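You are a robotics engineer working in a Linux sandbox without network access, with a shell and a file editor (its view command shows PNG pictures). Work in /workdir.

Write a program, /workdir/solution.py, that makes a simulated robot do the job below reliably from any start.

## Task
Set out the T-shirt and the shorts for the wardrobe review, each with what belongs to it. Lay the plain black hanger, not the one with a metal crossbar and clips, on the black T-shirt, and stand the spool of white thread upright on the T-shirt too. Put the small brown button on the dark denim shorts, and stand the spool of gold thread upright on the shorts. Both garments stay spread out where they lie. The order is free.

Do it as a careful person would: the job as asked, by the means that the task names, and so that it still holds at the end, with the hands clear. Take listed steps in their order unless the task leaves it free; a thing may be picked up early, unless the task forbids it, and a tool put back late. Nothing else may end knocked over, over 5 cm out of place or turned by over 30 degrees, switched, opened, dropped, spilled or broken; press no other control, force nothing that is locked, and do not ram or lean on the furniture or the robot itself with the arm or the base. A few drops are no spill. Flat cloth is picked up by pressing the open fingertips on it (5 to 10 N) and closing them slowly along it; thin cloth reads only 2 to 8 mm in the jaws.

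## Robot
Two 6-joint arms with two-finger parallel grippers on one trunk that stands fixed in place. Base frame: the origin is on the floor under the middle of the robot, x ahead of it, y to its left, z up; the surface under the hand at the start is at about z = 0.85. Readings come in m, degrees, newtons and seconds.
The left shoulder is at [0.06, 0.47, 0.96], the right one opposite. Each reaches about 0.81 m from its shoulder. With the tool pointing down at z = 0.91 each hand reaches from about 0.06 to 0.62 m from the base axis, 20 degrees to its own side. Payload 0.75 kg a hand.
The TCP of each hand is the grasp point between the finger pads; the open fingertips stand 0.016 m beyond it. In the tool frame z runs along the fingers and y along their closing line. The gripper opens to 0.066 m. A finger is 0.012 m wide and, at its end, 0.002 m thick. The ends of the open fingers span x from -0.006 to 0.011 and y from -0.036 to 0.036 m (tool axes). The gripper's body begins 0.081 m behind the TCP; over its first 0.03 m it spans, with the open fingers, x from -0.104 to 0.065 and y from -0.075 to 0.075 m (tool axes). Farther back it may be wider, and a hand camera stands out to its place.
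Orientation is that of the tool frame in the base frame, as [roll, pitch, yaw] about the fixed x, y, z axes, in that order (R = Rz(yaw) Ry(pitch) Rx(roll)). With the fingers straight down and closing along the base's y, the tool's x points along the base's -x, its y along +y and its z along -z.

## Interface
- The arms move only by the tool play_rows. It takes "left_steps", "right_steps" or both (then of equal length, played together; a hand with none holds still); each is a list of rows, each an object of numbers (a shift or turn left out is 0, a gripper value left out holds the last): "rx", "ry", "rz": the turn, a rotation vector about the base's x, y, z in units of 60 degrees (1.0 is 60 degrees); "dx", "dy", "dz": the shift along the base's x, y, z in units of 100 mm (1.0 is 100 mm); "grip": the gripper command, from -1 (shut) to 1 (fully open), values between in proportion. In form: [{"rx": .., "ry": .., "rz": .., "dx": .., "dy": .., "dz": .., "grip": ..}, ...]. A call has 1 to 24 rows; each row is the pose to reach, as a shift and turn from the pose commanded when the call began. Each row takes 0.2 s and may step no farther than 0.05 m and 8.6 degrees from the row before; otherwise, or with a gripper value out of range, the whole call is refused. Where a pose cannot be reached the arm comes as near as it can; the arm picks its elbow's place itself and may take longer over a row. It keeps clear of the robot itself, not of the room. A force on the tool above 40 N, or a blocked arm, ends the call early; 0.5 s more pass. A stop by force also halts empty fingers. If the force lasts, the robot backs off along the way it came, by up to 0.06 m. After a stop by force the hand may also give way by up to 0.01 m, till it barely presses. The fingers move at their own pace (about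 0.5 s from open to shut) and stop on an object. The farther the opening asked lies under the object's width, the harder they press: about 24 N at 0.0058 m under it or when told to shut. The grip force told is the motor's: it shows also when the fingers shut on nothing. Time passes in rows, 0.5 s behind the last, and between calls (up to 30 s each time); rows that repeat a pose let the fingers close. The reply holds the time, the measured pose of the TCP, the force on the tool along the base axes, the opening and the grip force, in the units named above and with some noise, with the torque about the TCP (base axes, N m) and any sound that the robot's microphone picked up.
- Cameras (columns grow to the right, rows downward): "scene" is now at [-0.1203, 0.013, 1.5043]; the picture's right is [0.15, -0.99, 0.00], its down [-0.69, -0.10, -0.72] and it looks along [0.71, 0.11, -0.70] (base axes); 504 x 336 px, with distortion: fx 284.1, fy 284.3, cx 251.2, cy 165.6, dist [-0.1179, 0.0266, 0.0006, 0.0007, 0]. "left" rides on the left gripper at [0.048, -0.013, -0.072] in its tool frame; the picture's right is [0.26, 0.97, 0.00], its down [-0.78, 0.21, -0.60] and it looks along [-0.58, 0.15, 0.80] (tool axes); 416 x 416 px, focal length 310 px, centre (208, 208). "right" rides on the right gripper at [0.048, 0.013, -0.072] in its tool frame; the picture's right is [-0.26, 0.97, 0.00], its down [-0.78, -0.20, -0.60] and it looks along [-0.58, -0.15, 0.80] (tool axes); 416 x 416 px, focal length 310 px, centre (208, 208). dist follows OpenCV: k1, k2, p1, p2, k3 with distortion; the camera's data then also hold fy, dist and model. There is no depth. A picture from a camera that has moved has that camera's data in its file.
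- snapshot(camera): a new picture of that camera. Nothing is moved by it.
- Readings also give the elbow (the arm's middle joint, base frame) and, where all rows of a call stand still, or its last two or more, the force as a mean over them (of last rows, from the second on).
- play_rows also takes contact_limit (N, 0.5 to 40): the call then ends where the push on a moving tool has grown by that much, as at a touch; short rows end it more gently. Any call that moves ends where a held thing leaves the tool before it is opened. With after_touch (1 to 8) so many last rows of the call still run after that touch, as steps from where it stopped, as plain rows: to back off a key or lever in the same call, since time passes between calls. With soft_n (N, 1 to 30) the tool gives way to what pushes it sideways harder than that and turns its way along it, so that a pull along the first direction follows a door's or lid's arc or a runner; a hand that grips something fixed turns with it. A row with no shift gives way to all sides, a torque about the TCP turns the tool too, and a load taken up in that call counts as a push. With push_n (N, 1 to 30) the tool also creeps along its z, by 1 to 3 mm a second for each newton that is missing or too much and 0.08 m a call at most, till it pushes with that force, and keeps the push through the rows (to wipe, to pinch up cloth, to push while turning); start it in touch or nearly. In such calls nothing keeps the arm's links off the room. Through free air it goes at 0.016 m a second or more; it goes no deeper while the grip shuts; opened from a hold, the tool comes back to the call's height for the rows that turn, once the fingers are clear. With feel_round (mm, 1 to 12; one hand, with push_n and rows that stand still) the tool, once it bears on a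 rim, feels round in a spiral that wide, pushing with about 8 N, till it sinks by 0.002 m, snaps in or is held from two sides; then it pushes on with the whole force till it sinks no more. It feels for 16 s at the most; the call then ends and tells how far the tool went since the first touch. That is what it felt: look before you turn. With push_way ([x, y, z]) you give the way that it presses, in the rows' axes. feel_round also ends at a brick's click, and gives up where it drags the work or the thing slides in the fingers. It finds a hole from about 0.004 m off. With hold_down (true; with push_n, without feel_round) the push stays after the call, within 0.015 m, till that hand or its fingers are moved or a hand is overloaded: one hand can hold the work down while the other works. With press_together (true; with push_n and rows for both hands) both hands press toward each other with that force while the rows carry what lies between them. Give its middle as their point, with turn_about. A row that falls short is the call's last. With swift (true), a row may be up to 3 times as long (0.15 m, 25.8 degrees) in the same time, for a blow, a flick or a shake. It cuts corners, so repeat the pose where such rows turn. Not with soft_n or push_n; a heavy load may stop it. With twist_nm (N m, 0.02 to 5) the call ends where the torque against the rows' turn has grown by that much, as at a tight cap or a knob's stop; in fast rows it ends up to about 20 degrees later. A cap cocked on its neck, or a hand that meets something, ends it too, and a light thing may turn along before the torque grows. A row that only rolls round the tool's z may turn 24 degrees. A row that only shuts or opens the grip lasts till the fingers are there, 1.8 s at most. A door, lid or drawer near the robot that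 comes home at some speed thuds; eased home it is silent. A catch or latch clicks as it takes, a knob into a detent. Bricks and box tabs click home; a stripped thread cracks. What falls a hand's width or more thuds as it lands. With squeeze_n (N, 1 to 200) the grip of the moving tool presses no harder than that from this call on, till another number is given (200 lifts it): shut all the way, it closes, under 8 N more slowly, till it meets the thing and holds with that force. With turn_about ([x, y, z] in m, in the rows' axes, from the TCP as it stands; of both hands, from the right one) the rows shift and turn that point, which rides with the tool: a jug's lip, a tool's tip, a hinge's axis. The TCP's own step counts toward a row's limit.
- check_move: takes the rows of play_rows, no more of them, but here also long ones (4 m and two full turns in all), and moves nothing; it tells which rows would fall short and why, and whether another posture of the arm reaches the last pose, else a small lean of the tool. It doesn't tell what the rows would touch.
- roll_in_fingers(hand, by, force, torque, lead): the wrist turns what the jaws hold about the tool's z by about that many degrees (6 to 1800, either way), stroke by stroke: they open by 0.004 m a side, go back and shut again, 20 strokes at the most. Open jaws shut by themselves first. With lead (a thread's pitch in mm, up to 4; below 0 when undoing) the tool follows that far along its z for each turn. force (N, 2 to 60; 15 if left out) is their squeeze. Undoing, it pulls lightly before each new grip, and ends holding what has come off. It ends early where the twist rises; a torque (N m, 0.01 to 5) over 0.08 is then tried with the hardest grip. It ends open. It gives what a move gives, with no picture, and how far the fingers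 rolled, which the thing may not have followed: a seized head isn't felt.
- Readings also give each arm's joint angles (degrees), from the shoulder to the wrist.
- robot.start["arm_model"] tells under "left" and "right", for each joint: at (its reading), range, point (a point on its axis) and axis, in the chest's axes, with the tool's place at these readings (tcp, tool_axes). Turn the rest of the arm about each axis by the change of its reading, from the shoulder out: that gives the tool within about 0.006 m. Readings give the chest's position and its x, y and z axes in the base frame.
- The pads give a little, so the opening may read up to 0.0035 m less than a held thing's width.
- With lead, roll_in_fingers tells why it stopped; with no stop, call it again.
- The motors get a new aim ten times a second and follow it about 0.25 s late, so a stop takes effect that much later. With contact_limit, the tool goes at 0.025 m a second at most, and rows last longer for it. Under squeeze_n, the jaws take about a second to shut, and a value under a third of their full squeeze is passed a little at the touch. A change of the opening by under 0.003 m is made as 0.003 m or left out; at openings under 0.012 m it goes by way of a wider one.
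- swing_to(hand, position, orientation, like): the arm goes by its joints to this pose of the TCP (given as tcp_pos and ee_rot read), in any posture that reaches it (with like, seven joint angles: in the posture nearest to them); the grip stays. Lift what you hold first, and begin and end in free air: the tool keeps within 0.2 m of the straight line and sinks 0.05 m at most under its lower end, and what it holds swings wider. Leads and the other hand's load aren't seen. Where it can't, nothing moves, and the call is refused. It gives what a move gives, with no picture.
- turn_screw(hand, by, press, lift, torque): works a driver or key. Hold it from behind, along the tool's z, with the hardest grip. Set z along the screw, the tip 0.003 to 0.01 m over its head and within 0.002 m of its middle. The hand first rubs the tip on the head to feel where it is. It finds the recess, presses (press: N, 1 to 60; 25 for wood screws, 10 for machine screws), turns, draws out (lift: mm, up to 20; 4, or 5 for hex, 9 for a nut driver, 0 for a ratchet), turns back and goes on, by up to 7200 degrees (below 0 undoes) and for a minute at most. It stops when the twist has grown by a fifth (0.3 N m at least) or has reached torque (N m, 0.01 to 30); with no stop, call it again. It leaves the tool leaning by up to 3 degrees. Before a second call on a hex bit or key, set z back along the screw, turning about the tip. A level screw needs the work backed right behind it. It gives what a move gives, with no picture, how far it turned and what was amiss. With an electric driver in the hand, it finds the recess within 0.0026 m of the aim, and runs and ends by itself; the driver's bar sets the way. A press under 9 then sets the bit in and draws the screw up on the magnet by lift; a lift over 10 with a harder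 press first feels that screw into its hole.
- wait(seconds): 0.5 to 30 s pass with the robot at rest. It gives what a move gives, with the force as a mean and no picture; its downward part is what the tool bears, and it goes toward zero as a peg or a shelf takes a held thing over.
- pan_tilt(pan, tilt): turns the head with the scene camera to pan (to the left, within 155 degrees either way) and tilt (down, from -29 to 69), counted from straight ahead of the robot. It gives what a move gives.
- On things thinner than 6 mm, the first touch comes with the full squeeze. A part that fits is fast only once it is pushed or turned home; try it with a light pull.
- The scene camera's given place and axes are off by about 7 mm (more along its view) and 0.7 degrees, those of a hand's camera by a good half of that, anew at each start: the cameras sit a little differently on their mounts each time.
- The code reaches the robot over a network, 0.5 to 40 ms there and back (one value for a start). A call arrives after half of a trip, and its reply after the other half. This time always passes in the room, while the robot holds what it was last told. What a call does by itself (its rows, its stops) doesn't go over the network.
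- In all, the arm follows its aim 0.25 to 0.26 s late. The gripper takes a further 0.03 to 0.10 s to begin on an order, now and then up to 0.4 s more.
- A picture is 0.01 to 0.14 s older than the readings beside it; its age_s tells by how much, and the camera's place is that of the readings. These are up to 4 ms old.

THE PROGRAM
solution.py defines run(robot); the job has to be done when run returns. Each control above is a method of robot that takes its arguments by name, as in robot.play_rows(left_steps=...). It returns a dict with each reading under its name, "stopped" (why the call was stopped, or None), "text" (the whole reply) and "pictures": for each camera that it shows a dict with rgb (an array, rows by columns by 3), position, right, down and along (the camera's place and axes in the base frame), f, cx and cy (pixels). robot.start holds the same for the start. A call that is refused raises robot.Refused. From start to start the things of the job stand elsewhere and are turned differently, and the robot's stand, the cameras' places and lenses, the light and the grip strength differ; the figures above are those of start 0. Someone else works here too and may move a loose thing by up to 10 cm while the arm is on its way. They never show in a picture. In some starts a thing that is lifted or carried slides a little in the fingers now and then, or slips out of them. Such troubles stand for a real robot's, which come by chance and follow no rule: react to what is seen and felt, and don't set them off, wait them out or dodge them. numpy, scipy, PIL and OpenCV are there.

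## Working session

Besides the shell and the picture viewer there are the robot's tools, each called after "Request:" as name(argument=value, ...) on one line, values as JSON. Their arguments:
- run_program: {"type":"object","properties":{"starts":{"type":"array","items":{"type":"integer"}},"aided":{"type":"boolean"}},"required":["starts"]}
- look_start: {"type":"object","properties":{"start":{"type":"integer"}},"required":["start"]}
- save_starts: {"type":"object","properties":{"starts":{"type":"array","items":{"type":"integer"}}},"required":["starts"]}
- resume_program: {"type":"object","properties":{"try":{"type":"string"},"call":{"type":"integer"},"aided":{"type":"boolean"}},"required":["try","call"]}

Start 0 reads:
time: 0.0
left_tcp_pos: [0.3462, 0.2349, 1.044]
left_ee_rot: [179.6, -0.4, 179.9]
left_contact_force: [-0.3, 0.4, 0.7]
left_moment: [0.03, 0.05, 0.0]
left_width: 0.066
left_grasp_force: 0.1
left_joint angles: [39.4, 2.5, 0.0, 90.1, 0.0, 88.0, 39.3]
left_elbow: [0.1159, 0.4239, 1.2568]
right_tcp_pos: [0.2877, -0.0376, 1.042]
right_ee_rot: [-179.4, -0.3, -180.0]
right_contact_force: [1.0, 0.2, 0.9]
right_moment: [-0.08, -0.02, 0.02]
right_width: 0.066
right_grasp_force: 0.0
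right_joint angles: [62.2, 28.3, 0.0, 53.0, 0.0, 99.5, 62.2]
right_elbow: [0.1511, -0.2981, 1.196]
chest position: [0.0, 0.0001, 0.9599]
chest axes: [[1.0, 0.0, 0.0], [0.0, 1.0, 0.0], [0.0, 0.0, 1.0]]
head pan, tilt: [8.5, 44.3]
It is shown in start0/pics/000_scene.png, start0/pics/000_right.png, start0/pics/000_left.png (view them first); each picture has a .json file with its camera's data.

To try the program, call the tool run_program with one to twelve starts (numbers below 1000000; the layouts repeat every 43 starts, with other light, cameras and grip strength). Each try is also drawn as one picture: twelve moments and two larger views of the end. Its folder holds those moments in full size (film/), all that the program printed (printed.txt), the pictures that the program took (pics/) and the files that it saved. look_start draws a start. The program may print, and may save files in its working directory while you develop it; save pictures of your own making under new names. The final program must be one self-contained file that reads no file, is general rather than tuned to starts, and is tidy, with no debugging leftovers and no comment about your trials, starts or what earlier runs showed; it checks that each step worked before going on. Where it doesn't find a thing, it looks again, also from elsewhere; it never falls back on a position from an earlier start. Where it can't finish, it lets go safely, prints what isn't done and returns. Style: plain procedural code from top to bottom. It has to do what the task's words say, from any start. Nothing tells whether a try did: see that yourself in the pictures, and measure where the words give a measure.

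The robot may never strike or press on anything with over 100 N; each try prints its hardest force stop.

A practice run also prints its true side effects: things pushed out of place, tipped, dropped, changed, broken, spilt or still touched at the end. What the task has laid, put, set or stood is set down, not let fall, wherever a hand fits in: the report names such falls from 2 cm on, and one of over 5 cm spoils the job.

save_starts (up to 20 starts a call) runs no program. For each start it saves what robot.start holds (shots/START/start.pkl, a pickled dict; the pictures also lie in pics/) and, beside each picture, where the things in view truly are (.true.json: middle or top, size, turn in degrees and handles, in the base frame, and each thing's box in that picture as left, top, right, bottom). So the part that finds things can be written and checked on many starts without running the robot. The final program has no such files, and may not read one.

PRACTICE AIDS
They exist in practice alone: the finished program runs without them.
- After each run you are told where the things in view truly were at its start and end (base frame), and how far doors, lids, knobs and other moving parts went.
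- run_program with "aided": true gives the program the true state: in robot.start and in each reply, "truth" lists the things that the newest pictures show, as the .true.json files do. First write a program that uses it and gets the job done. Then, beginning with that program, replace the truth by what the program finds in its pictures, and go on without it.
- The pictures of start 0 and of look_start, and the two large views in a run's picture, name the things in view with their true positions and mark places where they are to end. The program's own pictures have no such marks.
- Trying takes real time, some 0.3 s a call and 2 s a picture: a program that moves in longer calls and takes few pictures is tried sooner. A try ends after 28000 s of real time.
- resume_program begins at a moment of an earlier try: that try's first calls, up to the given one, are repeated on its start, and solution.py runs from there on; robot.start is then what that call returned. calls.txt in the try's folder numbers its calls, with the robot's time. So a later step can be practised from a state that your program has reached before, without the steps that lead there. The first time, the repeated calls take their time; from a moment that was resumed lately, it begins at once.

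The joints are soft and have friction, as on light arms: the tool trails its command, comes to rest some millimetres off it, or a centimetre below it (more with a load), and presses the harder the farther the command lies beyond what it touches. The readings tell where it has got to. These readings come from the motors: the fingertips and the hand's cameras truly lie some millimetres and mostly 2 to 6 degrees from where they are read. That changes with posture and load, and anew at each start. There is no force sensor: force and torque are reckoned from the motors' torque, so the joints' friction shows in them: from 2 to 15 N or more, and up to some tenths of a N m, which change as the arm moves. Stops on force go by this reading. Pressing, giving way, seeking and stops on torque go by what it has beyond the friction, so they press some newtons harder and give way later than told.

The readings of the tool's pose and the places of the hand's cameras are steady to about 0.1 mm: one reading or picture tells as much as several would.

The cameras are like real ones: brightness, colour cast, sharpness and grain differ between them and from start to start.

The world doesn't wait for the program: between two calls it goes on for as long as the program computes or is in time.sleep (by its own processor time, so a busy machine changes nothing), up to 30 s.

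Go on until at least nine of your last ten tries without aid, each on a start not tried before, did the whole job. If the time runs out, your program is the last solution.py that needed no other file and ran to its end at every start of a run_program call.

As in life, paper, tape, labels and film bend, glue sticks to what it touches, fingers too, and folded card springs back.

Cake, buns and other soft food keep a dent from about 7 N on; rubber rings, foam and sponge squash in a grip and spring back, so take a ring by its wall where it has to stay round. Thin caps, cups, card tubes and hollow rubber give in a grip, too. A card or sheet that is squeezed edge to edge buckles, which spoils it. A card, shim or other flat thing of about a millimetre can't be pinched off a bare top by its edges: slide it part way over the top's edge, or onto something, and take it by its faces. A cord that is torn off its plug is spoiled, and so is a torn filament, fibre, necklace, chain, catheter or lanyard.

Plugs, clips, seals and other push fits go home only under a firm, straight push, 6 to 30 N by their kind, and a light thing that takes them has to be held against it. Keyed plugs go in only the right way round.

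```bash
cd /workdir; ls -laR . | head -50; cat start0/pics/*.json; nproc; free -g; python3 -c "import cv2, scipy, numpy, sys; print(cv2.__version__, scipy.__version__, numpy.__version__, sys.version)"; pip list 2>/dev/null
```

```text
.:
total 16
drwxr-xr-x  4 agent agent 4096 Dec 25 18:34 .
drwxr-xr-x 22 root  root  4096 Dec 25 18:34 ..
drwxr-xr-x  2 agent agent 4096 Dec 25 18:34 pics
drwxr-xr-x  3 agent agent 4096 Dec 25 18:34 start0

./pics:
total 8
drwxr-xr-x 2 agent agent 4096 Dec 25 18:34 .
drwxr-xr-x 4 agent agent 4096 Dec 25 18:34 ..

./start0:
total 12
drwxr-xr-x 3 agent agent 4096 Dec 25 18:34 .
drwxr-xr-x 4 agent agent 4096 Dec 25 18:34 ..
drwxr-xr-x 2 agent agent 4096 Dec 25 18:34 pics

./start0/pics:
total 712
drwxr-xr-x 2 agent agent   4096 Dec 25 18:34 .
drwxr-xr-x 3 agent agent   4096 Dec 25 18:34 ..
-rw-r--r-- 1 agent agent    196 Jan  1  1970 000_left.json
-rw-r--r-- 1 agent agent 238280 Jan  1  1970 000_left.png
-rw-r--r-- 1 agent agent    199 Jan  1  1970 000_right.json
-rw-r--r-- 1 agent agent 213816 Jan  1  1970 000_right.png
-rw-r--r-- 1 agent agent    275 Jan  1  1970 000_scene.json
-rw-r--r-- 1 agent agent 249114 Jan  1  1970 000_scene.png
{"position": [0.2981, 0.2214, 1.1162], "right": [-0.2547, 0.967, 0.0092], "down": [0.7798, 0.1999, 0.5933], "along": [0.5718, 0.1583, -0.805], "f": 309.7, "cx": 208.0, "cy": 208.0, "age_s": 0.019}{"position": [0.2392, -0.0247, 1.1148], "right": [0.2549, 0.9669, -0.0102], "down": [0.7784, -0.199, 0.5955], "along": [0.5737, -0.1598, -0.8033], "f": 309.7, "cx": 208.0, "cy": 208.0, "age_s": 0.03}{"position": [-0.1203, 0.013, 1.5043], "right": [0.1486, -0.9889, 0.0], "down": [-0.6913, -0.1039, -0.7151], "along": [0.7072, 0.1062, -0.699], "f": 284.1, "cx": 251.2, "cy": 165.6, "fy": 284.3, "dist": [-0.1179, 0.0266, 0.0006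, 0.0007, 0], "model": "radial", "age_s": 0.015}2
               total        used        free      shared  buff/cache   available
Mem:               3           0           3           0           0           3
Swap:              0           0           0
4.12.0 1.16.1 2.3.5 3.13.15 (main, Aug  5 2026, 12:25:43) [GCC 15.3.0]
```

View /workdir/start0/pics/000_scene.png

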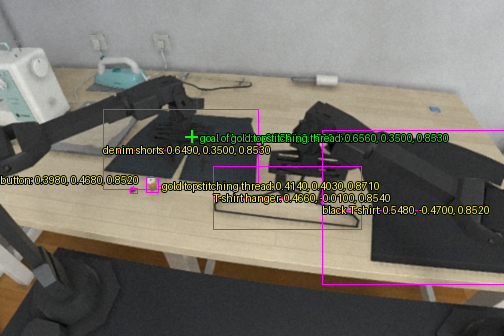

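View /workdir/start0/pics/000_right.png

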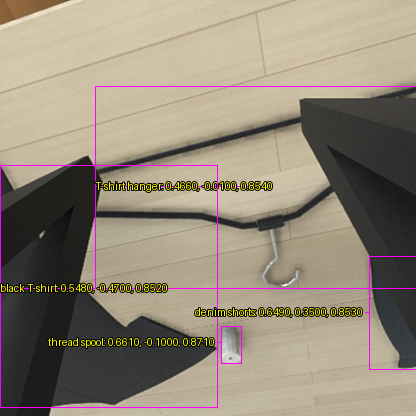

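View /workdir/start0/pics/000_left.png

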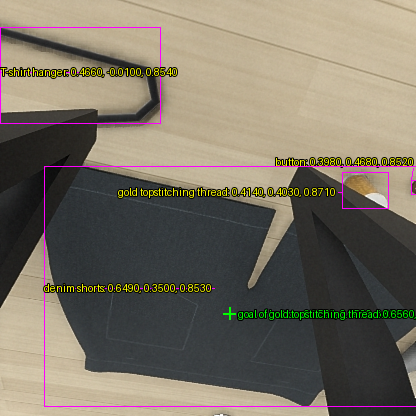

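Request:
save_starts(starts=[0,1,2,3,4,5,6,7,8,9,10,11,12,13,14,15,16,17,18,19])

```text
shots/0: start.pkl, pics/000_scene.true.json, pics/000_right.true.json, pics/000_left.true.json
shots/1: start.pkl, pics/000_scene.true.json, pics/000_right.true.json, pics/000_left.true.json
shots/2: start.pkl, pics/000_scene.true.json, pics/000_right.true.json, pics/000_left.true.json
shots/3: start.pkl, pics/000_scene.true.json, pics/000_right.true.json, pics/000_left.true.json
shots/4: start.pkl, pics/000_scene.true.json, pics/000_right.true.json, pics/000_left.true.json
shots/5: start.pkl, pics/000_scene.true.json, pics/000_right.true.json, pics/000_left.true.json
shots/6: start.pkl, pics/000_scene.true.json, pics/000_right.true.json, pics/000_left.true.json
shots/7: start.pkl, pics/000_scene.true.json, pics/000_right.true.json, pics/000_left.true.json
shots/8: start.pkl, pics/000_scene.true.json, pics/000_right.true.json, pics/000_left.true.json
shots/9: start.pkl, pics/000_scene.true.json, pics/000_right.true.json, pics/000_left.true.json
shots/10: start.pkl, pics/000_scene.true.json, pics/000_right.true.json, pics/000_left.true.json
shots/11: start.pkl, pics/000_scene.true.json, pics/000_right.true.json, pics/000_left.true.json
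shots/12: start.pkl, pics/000_scene.true.json, pics/000_right.true.json, pics/000_left.true.json
shots/13: start.pkl, pics/000_scene.true.json, pics/000_right.true.json, pics/000_left.true.json
shots/14: start.pkl, pics/000_scene.true.json, pics/000_right.true.json, pics/000_left.true.json
shots/15: start.pkl, pics/000_scene.true.json, pics/000_right.true.json, pics/000_left.true.json
shots/16: start.pkl, pics/000_scene.true.json, pics/000_right.true.json, pics/000_left.true.json
shots/17: start.pkl, pics/000_scene.true.json, pics/000_right.true.json, pics/000_left.true.json
shots/18: start.pkl, pics/000_scene.true.json, pics/000_right.true.json, pics/000_left.true.json
shots/19: start.pkl, pics/000_scene.true.json, pics/000_right.true.json, pics/000_left.true.json
```

Request:
look_start(start=1)

```text
time: 0.0
left_tcp_pos: [0.3614, 0.2105, 1.0433]
left_ee_rot: [179.5, -0.5, 179.9]
left_contact_force: [0.0, -0.8, -0.8]
left_moment: [0.0, -0.01, -0.01]
left_width: 0.066
left_grasp_force: 0.0
left_joint angles: [40.7, 7.9, 0.0, 83.3, 0.0, 89.6, 40.6]
left_elbow: [0.136, 0.4048, 1.249]
right_tcp_pos: [0.3375, -0.1083, 1.043]
right_ee_rot: [-179.4, -0.2, 180.0]
right_contact_force: [0.0, -0.8, 0.1]
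right_moment: [0.0, 0.03, 0.0]
right_width: 0.066
right_grasp_force: 0.1
right_joint angles: [52.6, 20.1, 0.0, 65.9, -0.1, 94.7, 52.5]
right_elbow: [0.156, -0.3441, 1.221]
chest position: [-0.0001, 0.0001, 0.96]
chest axes: [[1.0, -0.0002, 0.0], [0.0002, 1.0, 0.0], [0.0, 0.0, 1.0]]
head pan, tilt: [9.9, 48.5]
pictures: runs/002_start1/pics/000_scene.png, runs/002_start1/pics/000_right.png, runs/002_start1/pics/000_left.png
```

```bash
cd /workdir; ls shots/0 shots/0/pics; cat shots/0/pics/*.true.json; python3 -c "
import pickle
s=pickle.load(open('shots/0/start.pkl','rb'))
for k,v in s.items():
    if k=='pictures':
        for c,p in v.items(): print(c,{a:(b if a!='rgb' else b.shape) for a,b in p.items()})
    else: print(repr(k),':',v)
"
```

```text
shots/0:
pics
start.pkl

shots/0/pics:
000_left.json
000_left.png
000_left.true.json
000_right.json
000_right.png
000_right.true.json
000_scene.json
000_scene.png
000_scene.true.json
{"time_s": 0.0, "things": [{"name": "T-shirt hanger", "centre": [0.466, -0.01, 0.854], "size": [0.427, 0.008, 0.223], "yaw": -90.0, "tilt": 90, "foot_top_z": [0.85, 0.858], "box": [0, 27, 160, 123]}, {"name": "black T-shirt", "centre": [0.548, -0.47, 0.852], "corners": [[0.699, -0.812, 0.852], [0.699, -0.128, 0.852], [0.26, -0.235, 0.852], [0.26, -0.705, 0.852]], "top_z": 0.855, "own_corners": [[0.26, -0.235, 0.852], [0.26, -0.705, 0.852], [0.728, -0.78, 0.851], [0.728, -0.161, 0.851]], "lies_open": 1.0, "neck": [0.812, -0.47, 0.852]}, {"name": "thread spool", "centre": [0.661, -0.1, 0.871], "size": [0.026, 0.026, 0.042], "yaw": -115.0, "tilt": 0, "foot_top_z": [0.85, 0.892]}, {"name": "button", "centre": [0.398, 0.468, 0.852], "size": [0.022, 0.021, 0.004], "yaw": -8.0, "tilt": 0, "foot_top_z": [0.85, 0.854], "box": [411, 180, 416, 194]}, {"name":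 "denim shorts", "centre": [0.649, 0.35, 0.853], "corners": [[0.837, 0.151, 0.855], [0.837, 0.548, 0.859], [0.463, 0.613, 0.852], [0.463, 0.087, 0.852]], "top_z": 0.866, "own_corners": [[0.463, 0.613, 0.852], [0.463, 0.087, 0.852], [0.837, 0.151, 0.855], [0.837, 0.548, 0.859]], "lies_open": 1.0, "neck": [0.837, 0.35, 0.852], "box": [44, 166, 416, 406]}, {"name": "gold topstitching thread", "centre": [0.414, 0.403, 0.871], "size": [0.026, 0.026, 0.042], "yaw": -113.0, "tilt": 0, "foot_top_z": [0.85, 0.892], "box": [342, 172, 388, 208]}]}{"time_s": 0.0, "things": [{"name": "T-shirt hanger", "centre": [0.466, -0.01, 0.854], "size": [0.427, 0.008, 0.223], "yaw": -90.0, "tilt": 90, "foot_top_z": [0.85, 0.858], "box": [95, 86, 416, 288]}, {"name": "black T-shirt", "centre": [0.548, -0.47, 0.852], "corners": [[0.699, -0.812, 0.852], [0.699, -0.128, 0.852], [0.26, -0.235, 0.852], [0.26, -0.705, 0.852]], "top_z": 0.855, "own_corners": [[0.26, -0.235, 0.852], [0.26, -0.705, 0.852], [0.728, -0.78, 0.851], [0.728, -0.161, 0.851]], "lies_open": 1.0, "neck": [0.812, -0.47, 0.852], "box": [0, 165, 217, 407]}, {"name": "thread spool", "centre": [0.661, -0.1, 0.871], "size": [0.026, 0.026, 0.042], "yaw": -115.0, "tilt": 0, "foot_top_z": [0.85, 0.892], "box": [221, 326, 241, 363]}, {"name": "button", "centre": [0.398, 0.468, 0.852], "size": [0.022, 0.021, 0.004], "yaw": -8.0, "tilt": 0, "foot_top_z": [0.85, 0.854]}, {"name": "denim shorts", "centre": [0.649, 0.35, 0.853], "corners": [[0.837, 0.151, 0.855], [0.837, 0.548, 0.859], [0.463, 0.613, 0.852], [0.463, 0.087, 0.852]], "top_z": 0.866, "own_corners": [[0.463, 0.613, 0.852], [0.463, 0.087, 0.852], [0.837, 0.151, 0.855], [0.837, 0.548, 0.859]], "lies_open": 1.0, "neck": [0.837, 0.35, 0.852], "box": [369, 256, 416, 369]}, {"name": "gold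 topstitching thread", "centre": [0.414, 0.403, 0.871], "size": [0.026, 0.026, 0.042], "yaw": -113.0, "tilt": 0, "foot_top_z": [0.85, 0.892]}]}{"time_s": 0.0, "things": [{"name": "T-shirt hanger", "centre": [0.466, -0.01, 0.854], "size": [0.427, 0.008, 0.223], "yaw": -90.0, "tilt": 90, "foot_top_z": [0.85, 0.858], "box": [213, 166, 361, 229]}, {"name": "black T-shirt", "centre": [0.548, -0.47, 0.852], "corners": [[0.699, -0.812, 0.852], [0.699, -0.128, 0.852], [0.26, -0.235, 0.852], [0.26, -0.705, 0.852]], "top_z": 0.855, "own_corners": [[0.26, -0.235, 0.852], [0.26, -0.705, 0.852], [0.728, -0.78, 0.851], [0.728, -0.161, 0.851]], "lies_open": 1.0, "neck": [0.812, -0.47, 0.852], "box": [322, 130, 519, 284]}, {"name": "thread spool", "centre": [0.661, -0.1, 0.871], "size": [0.026, 0.026, 0.042], "yaw": -115.0, "tilt": 0, "foot_top_z": [0.85, 0.892]}, {"name": "button", "centre": [0.398, 0.468, 0.852], "size": [0.022, 0.021, 0.004], "yaw": -8.0, "tilt": 0, "foot_top_z": [0.85, 0.854], "box": [130, 188, 137, 193]}, {"name": "denim shorts", "centre": [0.649, 0.35, 0.853], "corners": [[0.837, 0.151, 0.855], [0.837, 0.548, 0.859], [0.463, 0.613, 0.852], [0.463, 0.087, 0.852]], "top_z": 0.866, "own_corners": [[0.463, 0.613, 0.852], [0.463, 0.087, 0.852], [0.837, 0.151, 0.855], [0.837, 0.548, 0.859]], "lies_open": 1.0, "neck": [0.837, 0.35, 0.852], "box": [103, 109, 258, 189]}, {"name": "gold topstitching thread", "centre": [0.414, 0.403, 0.871], "size": [0.026, 0.026, 0.042], "yaw": -113.0, "tilt": 0, "foot_top_z": [0.85, 0.892], "box": [146, 177, 158, 192]}]}'stopped' : None
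'text' : time: 0.0
left_tcp_pos: [0.3462, 0.2349, 1.044]
left_ee_rot: [179.6, -0.4, 179.9]
left_contact_force: [-0.3, 0.4, 0.7]
left_moment: [0.03, 0.05, 0.0]
left_width: 0.066
left_grasp_force: 0.1
left_joint angles: [39.4, 2.5, 0.0, 90.1, 0.0, 88.0, 39.3]
left_elbow: [0.1159, 0.4239, 1.2568]
right_tcp_pos: [0.2877, -0.0376, 1.042]
right_ee_rot: [-179.4, -0.3, -180.0]
right_contact_force: [1.0, 0.2, 0.9]
right_moment: [-0.08, -0.02, 0.02]
right_width: 0.066
right_grasp_force: 0.0
right_joint angles: [62.2, 28.3, 0.0, 53.0, 0.0, 99.5, 62.2]
right_elbow: [0.1511, -0.2981, 1.196]
chest position: [0.0, 0.0001, 0.9599]
chest axes: [[1.0, 0.0, 0.0], [0.0, 1.0, 0.0], [0.0, 0.0, 1.0]]
head pan, tilt: [8.5, 44.3]
'time' : 0.0
'left_tcp_pos' : [0.3462, 0.2349, 1.044]
'left_ee_rot' : [179.6, -0.4, 179.9]
'left_contact_force' : [-0.3, 0.4, 0.7]
'left_moment' : [0.03, 0.05, 0.0]
'left_width' : 0.066
'left_grasp_force' : 0.1
'left_joint angles' : [39.4, 2.5, 0.0, 90.1, 0.0, 88.0, 39.3]
'left_elbow' : [0.1159, 0.4239, 1.2568]
'right_tcp_pos' : [0.2877, -0.0376, 1.042]
'right_ee_rot' : [-179.4, -0.3, -180.0]
'right_contact_force' : [1.0, 0.2, 0.9]
'right_moment' : [-0.08, -0.02, 0.02]
'right_width' : 0.066
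'right_grasp_force' : 0.0
'right_joint angles' : [62.2, 28.3, 0.0, 53.0, 0.0, 99.5, 62.2]
'right_elbow' : [0.1511, -0.2981, 1.196]
'chest position' : [0.0, 0.0001, 0.9599]
'chest axes' : [[1.0, 0.0, 0.0], [0.0, 1.0, 0.0], [0.0, 0.0, 1.0]]
'head pan, tilt' : [8.5, 44.3]
scene {'position': array([-0.1203,  0.013 ,  1.5043]), 'right': array([ 0.1486, -0.9889,  0.    ]), 'down': array([-0.6913, -0.1039, -0.7151]), 'along': array([ 0.7072,  0.1062, -0.699 ]), 'f': 284.1, 'cx': 251.2, 'cy': 165.6, 'fy': 284.3, 'dist': array([-0.1179,  0.0266,  0.0006,  0.0007,  0.    ]), 'model': 'radial', 'age_s': 0.015, 'rgb': (336, 504, 3)}
right {'position': array([ 0.2392, -0.0247,  1.1148]), 'right': array([ 0.2549,  0.9669, -0.0102]), 'down': array([ 0.7784, -0.199 ,  0.5955]), 'along': array([ 0.5737, -0.1598, -0.8033]), 'f': 309.7, 'cx': 208.0, 'cy': 208.0, 'age_s': 0.03, 'rgb': (416, 416, 3)}
left {'position': array([0.2981, 0.2214, 1.1162]), 'right': array([-0.2547,  0.967 ,  0.0092]), 'down': array([0.7798, 0.1999, 0.5933]), 'along': array([ 0.5718,  0.1583, -0.805 ]), 'f': 309.7, 'cx': 208.0, 'cy': 208.0, 'age_s': 0.019, 'rgb': (416, 416, 3)}
'arm_model' : {'left': {'at': [39.42, 2.48, 0.0, 90.13, -0.02, 87.98, 39.27], 'range': [[-175.0, 175.0], [-104.0, 70.0], [0.0, 0.0], [2.0, 178.0], [-175.0, 175.0], [-105.0, 126.0], [-175.0, 175.0]], 'point': [[0.06, 0.47, -0.048], [0.06, 0.47, 0.0], [0.06, 0.47, 0.0], [0.116, 0.424, 0.2971], [0.2704, 0.2971, 0.288], [0.3475, 0.2337, 0.2835], [0.3467, 0.2344, 0.1787]], 'axis': [[0.0, 0.0, -1.0], [0.6349, 0.7726, 0.0], [0.0, 0.0, 0.0], [0.6349, 0.7726, 0.0], [-0.7718, 0.6343, 0.0456], [0.635, 0.7726, 0.0003], [0.0078, -0.0068, 0.9999]], 'slides': [False, False, False, False, False, False, False], 'tcp': [0.3461, 0.235, 0.0837], 'tool_axes': [[-1.0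, 0.0018, 0.007], [0.0018, 1.0, 0.0068], [-0.007, 0.0068, -1.0]]}, 'right': {'at': [62.23, 28.26, 0.0, 52.95, 0.01, 99.48, 62.15], 'range': [[-175.0, 175.0], [-104.0, 70.0], [0.0, 0.0], [2.0, 178.0], [-175.0, 175.0], [-105.0, 126.0], [-175.0, 175.0]], 'point': [[0.06, -0.47, -0.0481], [0.06, -0.47, 0.0], [0.06, -0.47, 0.0], [0.1506, -0.2979, 0.2361], [0.2427, -0.123, 0.2666], [0.2887, -0.0356, 0.2819], [0.2881, -0.0367, 0.1772]], 'axis': [[0.0, 0.0, 1.0], [-0.8849, 0.4659, 0.0], [0.0, 0.0, 0.0], [-0.8849, 0.4659, 0.0], [0.4604, 0.8745, 0.1529], [-0.8849, 0.4658, 0.0001], [-0.0057, -0.0105, -0.9999]], 'slides': [False, False, False, False, False, False, False], 'tcp': [0.2877, -0.0377, 0.0822], 'tool_axes': [[-1.0, -0.0006, 0.0049], [-0.0007, 0.9999, -0.0105], [-0.0049, -0.0105, -0.9999]]}}
```

```bash
cd /workdir; mkdir -p tmp; python3 -c "
import pickle,numpy as np,cv2
for b in range(2):
    ims=[]
    for i in range(b*10,b*10+10):
        s=pickle.load(open(f'shots/{i}/start.pkl','rb'))
        im=s['pictures']['scene']['rgb'].copy()
        cv2.putText(im,str(i),(5,20),0,0.7,(255,0,0),2)
        ims.append(im)
    ims+= [ims[0]*0]*2
    m=np.vstack([np.hstack(ims[r*3:r*3+3]) for r in range(4)])
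    cv2.imwrite(f'tmp/scenes{b}.png',m[:,:,::-1])
"
```

```text
(no output)
```

View /workdir/tmp/scenes0.png

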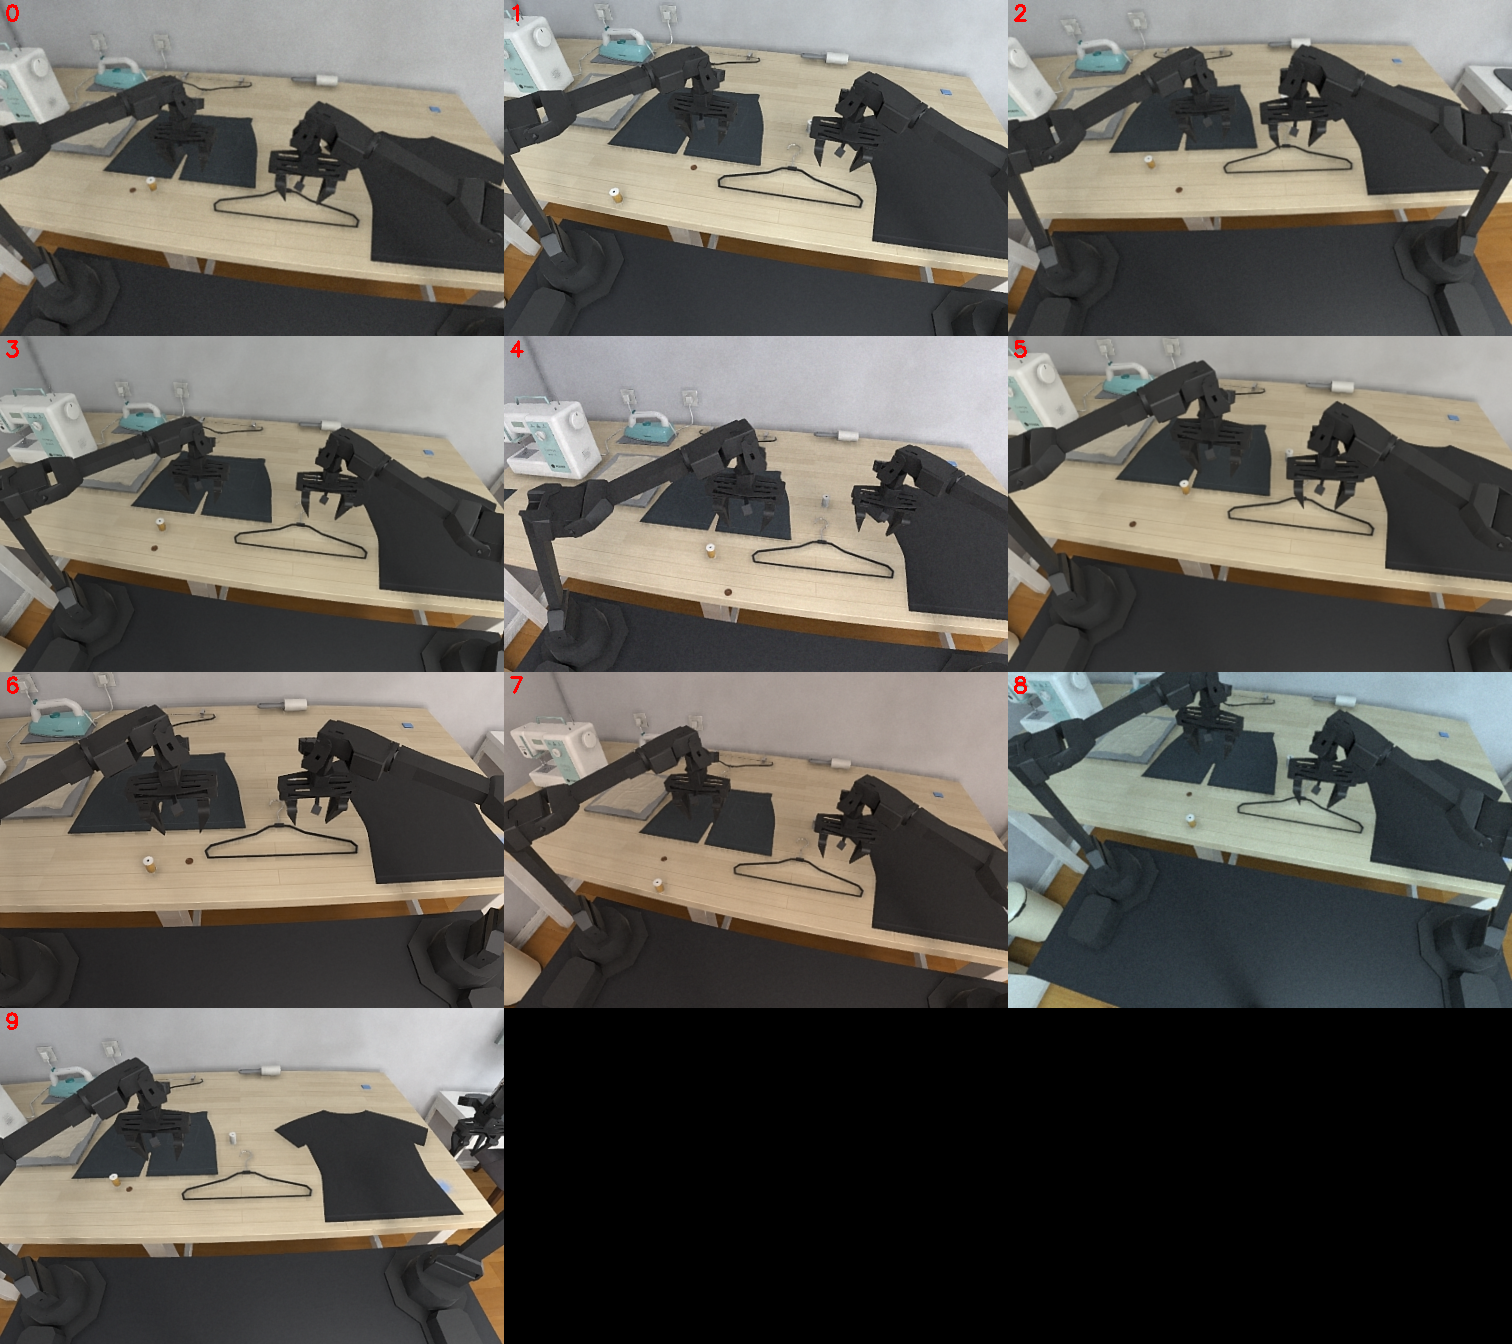

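```bash
cd /workdir; python3 -c "
import json,pickle
for i in range(20):
    t=json.load(open(f'shots/{i}/pics/000_scene.true.json'))['things']
    s=pickle.load(open(f'shots/{i}/start.pkl','rb'))
    print(i,' | '.join(f\"{x['name'][:9]} {x['centre']} {x.get('yaw','')}\" for x in t))
    print('    ',s['left_tcp_pos'],s['left_ee_rot'],s['right_tcp_pos'],s['right_ee_rot'],s['head pan, tilt'],s['pictures']['scene']['position'],s['pictures']['scene']['f'],s['pictures']['left']['f'],s['pictures']['right']['f'])
"
```

```text
0 T-shirt h [0.466, -0.01, 0.854] -90.0 | black T-s [0.548, -0.47, 0.852]  | thread sp [0.661, -0.1, 0.871] -115.0 | button [0.398, 0.468, 0.852] -8.0 | denim sho [0.649, 0.35, 0.853]  | gold tops [0.414, 0.403, 0.871] -113.0
     [0.3462, 0.2349, 1.044] [179.6, -0.4, 179.9] [0.2877, -0.0376, 1.042] [-179.4, -0.3, -180.0] [8.5, 44.3] [-0.1203  0.013   1.5043] 284.1 309.7 309.7
1 T-shirt h [0.466, -0.01, 0.854] -90.0 | black T-s [0.548, -0.47, 0.852]  | thread sp [0.658, -0.055, 0.871] -38.0 | button [0.418, 0.287, 0.852] -98.0 | denim sho [0.649, 0.35, 0.853]  | gold tops [0.259, 0.459, 0.871] 5.0
     [0.3614, 0.2105, 1.0433] [179.5, -0.5, 179.9] [0.3375, -0.1083, 1.043] [-179.4, -0.2, 180.0] [9.9, 48.5] [-0.1244  0.0145  1.4981] 285.7 309.7 309.7
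2 T-shirt h [0.466, -0.11, 0.854] -90.0 | black T-s [0.548, -0.57, 0.852]  | thread sp [0.705, -0.122, 0.871] 108.0 | button [0.302, 0.232, 0.852] -159.0 | denim sho [0.649, 0.25, 0.853]  | gold tops [0.397, 0.337, 0.871] -175.0
     [0.3366, 0.1095, 1.0422] [179.4, -0.6, 179.9] [0.2756, -0.0908, 1.0777] [-179.5, -0.3, -180.0] [-1.9, 51.5] [-0.1264 -0.0028  1.4937] 254.7 309.7 309.7
3 T-shirt h [0.466, -0.06, 0.854] -90.0 | black T-s [0.548, -0.52, 0.852]  | thread sp [0.702, -0.116, 0.871] -119.0 | button [0.298, 0.391, 0.852] -5.0 | denim sho [0.649, 0.3, 0.853]  | gold tops [0.378, 0.396, 0.871] 100.0
     [0.3543, 0.2233, 1.043] [179.5, -0.5, 179.9] [0.3437, -0.0852, 1.0423] [-179.4, -0.4, 180.0] [8.9, 43.3] [-0.1195  0.0137  1.5058] 255.6 309.7 309.7
4 T-shirt h [0.466, -0.11, 0.854] -90.0 | black T-s [0.548, -0.57, 0.852]  | thread sp [0.652, -0.125, 0.871] 84.0 | button [0.25, 0.144, 0.852] 175.0 | denim sho [0.649, 0.25, 0.853]  | gold tops [0.363, 0.221, 0.871] -9.0
     [0.2742, 0.0951, 1.1052] [179.3, -0.4, 180.0] [0.3625, -0.2084, 1.0437] [-179.6, -0.5, -180.0] [9.4, 41.1] [-0.1178  0.0147  1.5093] 272.5 309.7 309.7
5 T-shirt h [0.466, -0.01, 0.854] -90.0 | black T-s [0.548, -0.47, 0.852]  | thread sp [0.641, 0.046, 0.871] 17.0 | button [0.296, 0.465, 0.852] 106.0 | denim sho [0.649, 0.35, 0.853]  | gold tops [0.441, 0.348, 0.871] -77.0
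     [0.3004, 0.1879, 1.0997] [179.5, -0.4, 179.9] [0.2879, -0.0332, 1.041] [-179.2, -0.4, -179.9] [8.9, 48.1] [-0.1238  0.0131  1.4986] 285.3 309.7 309.7
6 T-shirt h [0.466, -0.11, 0.854] -90.0 | black T-s [0.548, -0.57, 0.852]  | thread sp [0.643, -0.168, 0.871] -57.0 | button [0.352, 0.14, 0.852] -114.0 | denim sho [0.649, 0.25, 0.853]  | gold tops [0.328, 0.236, 0.871] -107.0
     [0.2677, 0.1123, 1.0841] [179.5, -0.4, 180.0] [0.3175, -0.1563, 1.0428] [-179.5, -0.6, -180.0] [-2.3, 50.1] [-0.1249 -0.0033  1.4957] 301.5 309.7 309.7
7 T-shirt h [0.466, -0.01, 0.854] -90.0 | black T-s [0.548, -0.47, 0.852]  | thread sp [0.654, -0.051, 0.871] -163.0 | button [0.364, 0.449, 0.852] 112.0 | denim sho [0.649, 0.35, 0.853]  | gold tops [0.244, 0.399, 0.871] -129.0
     [0.3315, 0.2562, 1.1074] [179.6, -0.4, 180.0] [0.3396, -0.1011, 1.0417] [-179.4, -0.5, 180.0] [12.1, 43.8] [-0.1208  0.0185  1.5052] 252.8 309.7 309.7
8 T-shirt h [0.466, -0.01, 0.854] -90.0 | black T-s [0.548, -0.47, 0.852]  | thread sp [0.635, 0.058, 0.871] 75.0 | button [0.409, 0.386, 0.852] -48.0 | denim sho [0.649, 0.35, 0.853]  | gold tops [0.28, 0.323, 0.871] -5.0
     [0.3436, 0.2395, 1.0991] [179.6, -0.5, 179.9] [0.2881, -0.0355, 1.0409] [-179.2, -0.3, -180.0] [10.9, 55.5] [-0.1322  0.0144  1.4882] 245.6 309.7 309.7
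9 T-shirt h [0.466, -0.01, 0.854] -90.0 | black T-s [0.548, -0.47, 0.852]  | thread sp [0.629, 0.037, 0.871] 50.0 | button [0.409, 0.382, 0.852] 103.0 | denim sho [0.649, 0.35, 0.853]  | gold tops [0.431, 0.429, 0.871] 80.0
     [0.3006, 0.188, 1.1054] [179.6, -0.2, 180.0] [0.3723, -0.6562, 1.0277] [179.0, -1.8, -180.0] [-2.2, 47.4] [-0.1222 -0.0032  1.4997] 257.3 309.7 309.7
10 T-shirt h [0.466, -0.11, 0.854] -90.0 | black T-s [0.548, -0.57, 0.852]  | thread sp [0.727, -0.099, 0.871] 57.0 | button [0.319, 0.286, 0.852] 59.0 | denim sho [0.649, 0.25, 0.853]  | gold tops [0.314, 0.43, 0.871] -118.0
     [0.3125, 0.1672, 1.0955] [179.5, -0.4, 179.9] [0.2713, -0.1032, 1.1031] [-179.4, -0.3, -180.0] [9.3, 49.2] [-0.125   0.0134  1.497 ] 267.5 309.7 309.7
11 T-shirt h [0.466, -0.11, 0.854] -90.0 | black T-s [0.548, -0.57, 0.852]  | thread sp [0.64, -0.148, 0.871] 96.0 | button [0.293, 0.255, 0.852] -40.0 | denim sho [0.649, 0.25, 0.853]  | gold tops [0.325, 0.413, 0.871] 142.0
     [0.3127, 0.1669, 1.0432] [179.4, -0.4, 179.9] [0.2745, -0.0941, 1.0774] [-179.3, -0.3, -179.9] [11.1, 49.1] [-0.1254  0.0161  1.4971] 227.5 309.7 309.7
12 T-shirt h [0.466, 0.04, 0.854] -90.0 | black T-s [0.548, -0.42, 0.852]  | thread sp [0.621, 0.005, 0.871] 21.0 | button [0.277, 0.268, 0.852] 69.0 | denim sho [0.649, 0.4, 0.853]  | gold tops [0.242, 0.541, 0.871] -168.0
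     [0.3033, 0.2882, 1.1724] [179.7, -0.4, 179.9] [0.2867, -0.0429, 1.042] [-179.3, -0.3, -180.0] [18.1, 48.2] [-0.127   0.0261  1.4985] 294.1 309.7 309.7
13 T-shirt h [0.466, -0.11, 0.854] -90.0 | black T-s [0.548, -0.57, 0.852]  | thread sp [0.648, -0.107, 0.871] 110.0 | button [0.373, 0.234, 0.852] 0.0 | denim sho [0.649, 0.25, 0.853]  | gold tops [0.424, 0.431, 0.871] 19.0
     [0.27, 0.1074, 1.0999] [179.4, -0.4, 180.0] [0.3372, -0.1078, 1.0424] [-179.4, -0.4, -180.0] [2.1, 50.4] [-0.1253  0.003   1.4953] 255.2 309.7 309.7
14 T-shirt h [0.466, -0.06, 0.854] -90.0 | black T-s [0.548, -0.52, 0.852]  | thread sp [0.643, -0.139, 0.871] -67.0 | button [0.267, 0.188, 0.852] 70.0 | denim sho [0.649, 0.3, 0.853]  | gold tops [0.415, 0.258, 0.871] -75.0
     [0.2703, 0.1066, 1.108] [179.3, -0.3, -180.0] [0.3226, -0.1456, 1.0437] [-179.6, -0.4, -179.9] [0.2, 54.4] [-1.2960e-01  3.0000e-04  1.4897e+00] 240.6 309.7 309.7
15 T-shirt h [0.466, -0.11, 0.854] -90.0 | black T-s [0.548, -0.57, 0.852]  | thread sp [0.714, -0.214, 0.871] 16.0 | button [0.383, 0.287, 0.852] -78.0 | denim sho [0.649, 0.25, 0.853]  | gold tops [0.285, 0.393, 0.871] 25.0
     [0.3095, 0.1729, 1.0942] [179.4, -0.4, 179.9] [0.3367, -0.1087, 1.043] [-179.4, -0.3, -179.9] [9.9, 39.6] [-0.1168  0.0157  1.5116] 243.5 309.7 309.7
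16 T-shirt h [0.466, -0.11, 0.854] -90.0 | black T-s [0.548, -0.57, 0.852]  | thread sp [0.696, -0.09, 0.871] -98.0 | button [0.267, 0.154, 0.852] 40.0 | denim sho [0.649, 0.25, 0.853]  | gold tops [0.413, 0.265, 0.871] -159.0
     [0.2734, 0.0967, 1.0912] [179.4, -0.3, -180.0] [0.3202, -0.7256, 1.0665] [178.7, -1.6, 179.9] [-1.9, 52.9] [-0.1279 -0.0026  1.4917] 227.0 309.7 309.7
17 T-shirt h [0.466, -0.11, 0.854] -90.0 | black T-s [0.548, -0.57, 0.852]  | thread sp [0.634, -0.165, 0.871] -64.0 | button [0.299, 0.326, 0.852] -168.0 | denim sho [0.649, 0.25, 0.853]  | gold tops [0.406, 0.45, 0.871] 130.0
     [0.326, 0.1388, 1.0432] [179.5, -0.5, -180.0] [0.3211, -0.1489, 1.0432] [-179.5, -0.4, -179.9] [1.9, 45.3] [-0.1202  0.0028  1.5028] 277.6 309.7 309.7
18 T-shirt h [0.466, -0.11, 0.854] -90.0 | black T-s [0.548, -0.57, 0.852]  | thread sp [0.673, -0.178, 0.871] 148.0 | button [0.254, 0.323, 0.852] 40.0 | denim sho [0.649, 0.25, 0.853]  | gold tops [0.306, 0.236, 0.871] 124.0
     [0.2634, 0.1222, 1.103] [179.5, -0.3, 179.9] [0.3685, -0.199, 1.0428] [-179.4, -0.4, -180.0] [6.0, 53.7] [-0.1292  0.0082  1.4907] 265.6 309.7 309.7
19 T-shirt h [0.466, -0.11, 0.854] -90.0 | black T-s [0.548, -0.57, 0.852]  | thread sp [0.622, -0.08, 0.871] 126.0 | button [0.273, 0.2, 0.852] 171.0 | denim sho [0.649, 0.25, 0.853]  | gold tops [0.386, 0.341, 0.871] 171.0
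     [0.2743, 0.0943, 1.0846] [179.4, -0.4, 179.9] [0.3289, -0.1318, 1.0429] [-179.4, -0.4, -179.9] [1.7, 42.8] [-0.118   0.0027  1.5066] 250.1 309.7 309.7
```

View /workdir/tmp/scenes1.png

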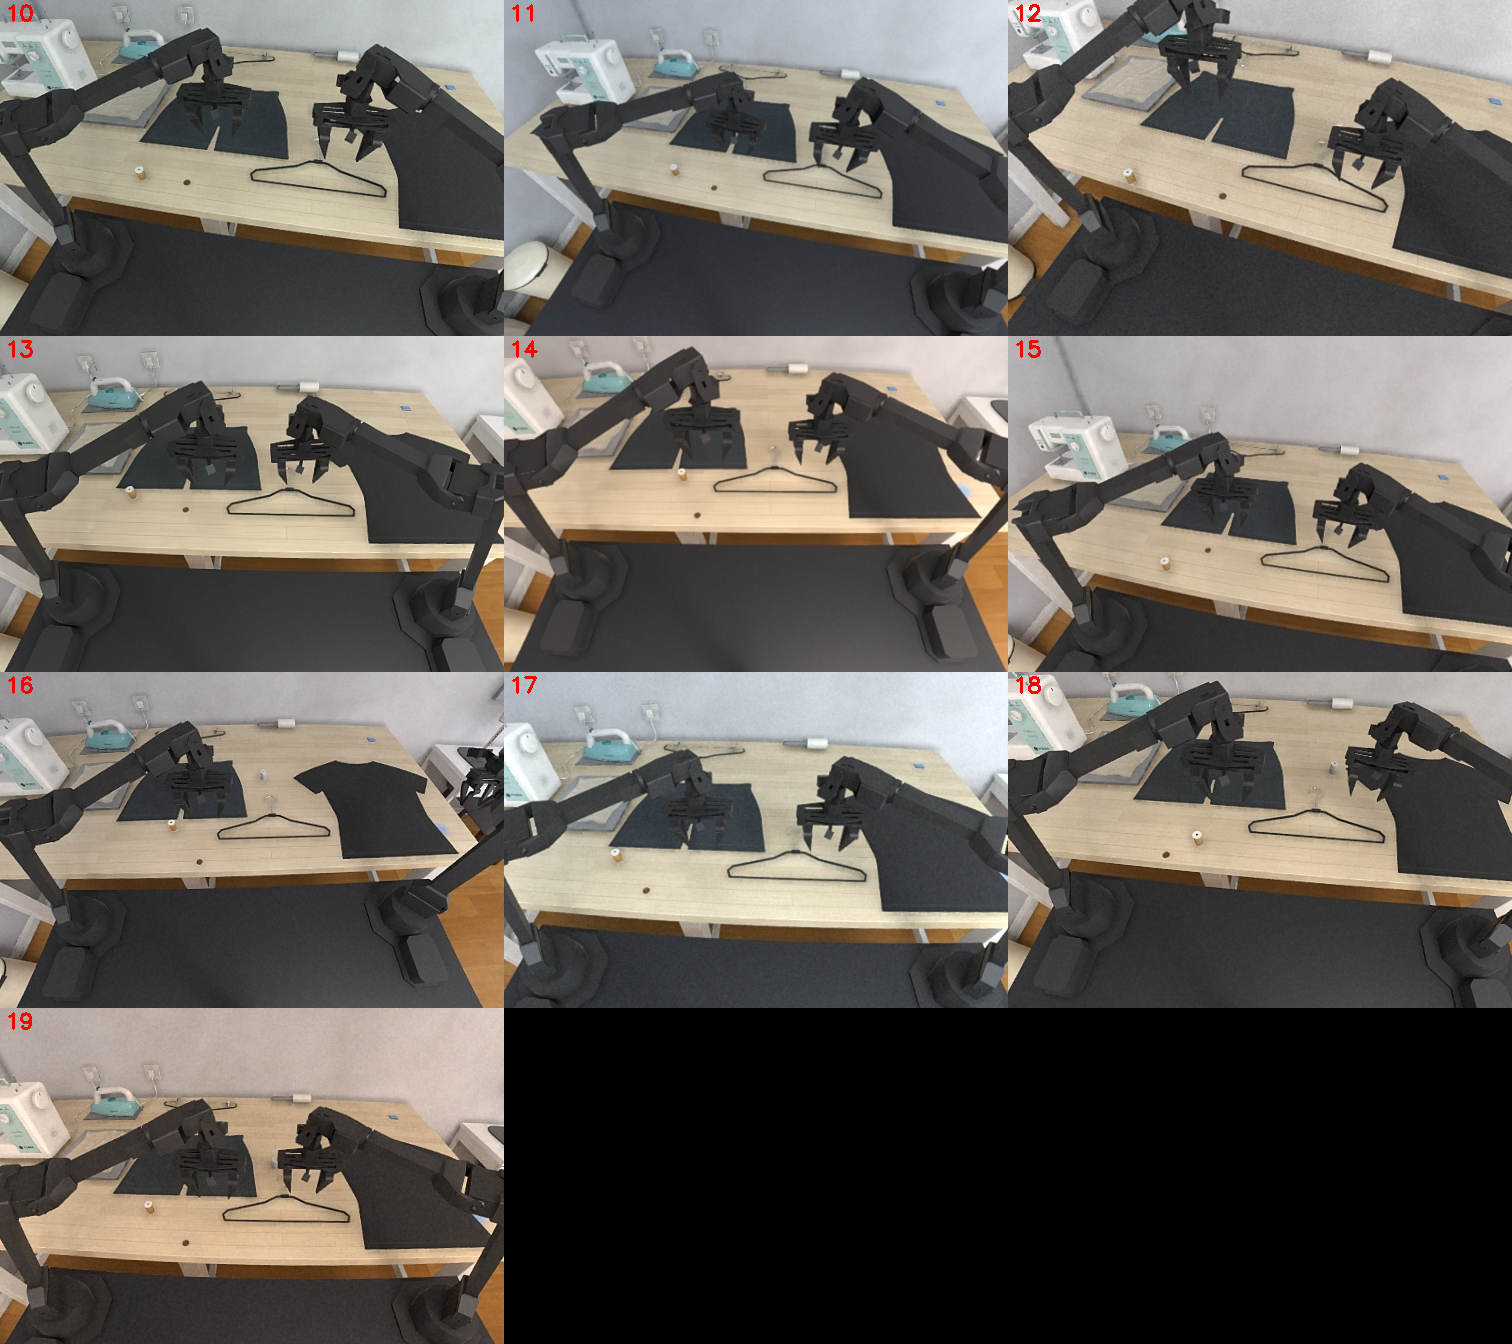

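```bash
cd /workdir; cat > solution.py <<'EOF'
import pickle, time
import numpy as np
from scipy.spatial.transform import Rotation as Rot

SH = {"left": np.array([0.06, 0.47, 0.96]), "right": np.array([0.06, -0.47, 0.96])}
LOG = []

def pose(r, h):
    return np.array(r[h + "_tcp_pos"]), Rot.from_euler("xyz", r[h + "_ee_rot"], degrees=True)

def ori(head, tilt, roll=0):
    return Rot.from_euler("z", head, degrees=True) * Rot.from_euler("y", -tilt, degrees=True) * Rot.from_euler("y", 180, degrees=True) * Rot.from_euler("z", roll, degrees=True)

def run(robot):
    st = {"r": robot.start}
    def note(tag, r):
        st["r"] = r
        LOG.append((tag, {k: v for k, v in r.items()}))
        print(tag, r["time"], r["stopped"], list(r.get("pictures", {})))
    def go(h, p, R, grip=None, tag="", **kw):
        p0, R0 = pose(st["r"], h)
        d = np.array(p) - p0
        w = (R * R0.inv()).as_rotvec(degrees=True)
        n = int(min(22, max(1, np.ceil(max(np.linalg.norm(d) / 0.035, np.linalg.norm(w) / 7)))))
        rows = []
        for i in list(range(1, n + 1)) + [n, n]:
            s = i / n
            row = dict(zip(("dx", "dy", "dz", "rx", "ry", "rz"), map(float, np.r_[d * s * 10, w * s / 60])))
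            if grip is not None: row["grip"] = grip
            rows.append(row)
        t = time.time()
        r = robot.play_rows(**{h + "_steps": rows}, **kw)
        note(tag, r)
        p1, R1 = pose(r, h)
        print("   err", np.round((p1 - p) * 1000, 1), np.round((R1 * R.inv()).as_rotvec(degrees=True), 1), r[h + "_contact_force"], r[h + "_joint angles"], round(time.time() - t, 2))
        return r
    truth = {t["name"]: t for t in robot.start["truth"]}
    print(list(truth))
    r = go("left", [0.25, 0.72, 1.10], ori(50, 0), tag="parkL")
    print(r["text"])
    go("right", [0.25, -0.78, 1.10], ori(-55, 0), tag="parkR")
    r = robot.pan_tilt(pan=0, tilt=45); note("pt", r); print(r["text"])
    r = robot.snapshot(camera="scene"); note("scene0", r); print(r["text"])
    for p in (25, -25):
        note("pt", robot.pan_tilt(pan=p, tilt=45))
        note("scene", robot.snapshot(camera="scene"))
    b = np.array(truth["button"]["centre"])
    for z in (0.15, 0.08, 0.05):
        go("left", b + [0, 0, z], ori(0, 0), tag="b")
        go("left", b + [0, 0, z], ori(0, 0), tag="b2")
        note("snapL", robot.snapshot(camera="left"))
    go("left", b + [0, 0, 0.05], ori(0, 0), grip=0.0, tag="half")
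    note("snapL", robot.snapshot(camera="left"))
    go("left", b + [0, 0, 0.05], ori(0, 0), grip=-1.0, tag="shut")
    note("snapL", robot.snapshot(camera="left"))
    go("right", [0.45, -0.25, 1.05], ori(30, 30), tag="r")
    go("right", [0.6, -0.15, 0.96], ori(32, 50), tag="r")
    note("snapR", robot.snapshot(camera="right"))
    note("scene", robot.snapshot(camera="scene"))
    pickle.dump(LOG, open("log.pkl", "wb"))
EOF
```

```text
(no output)
```

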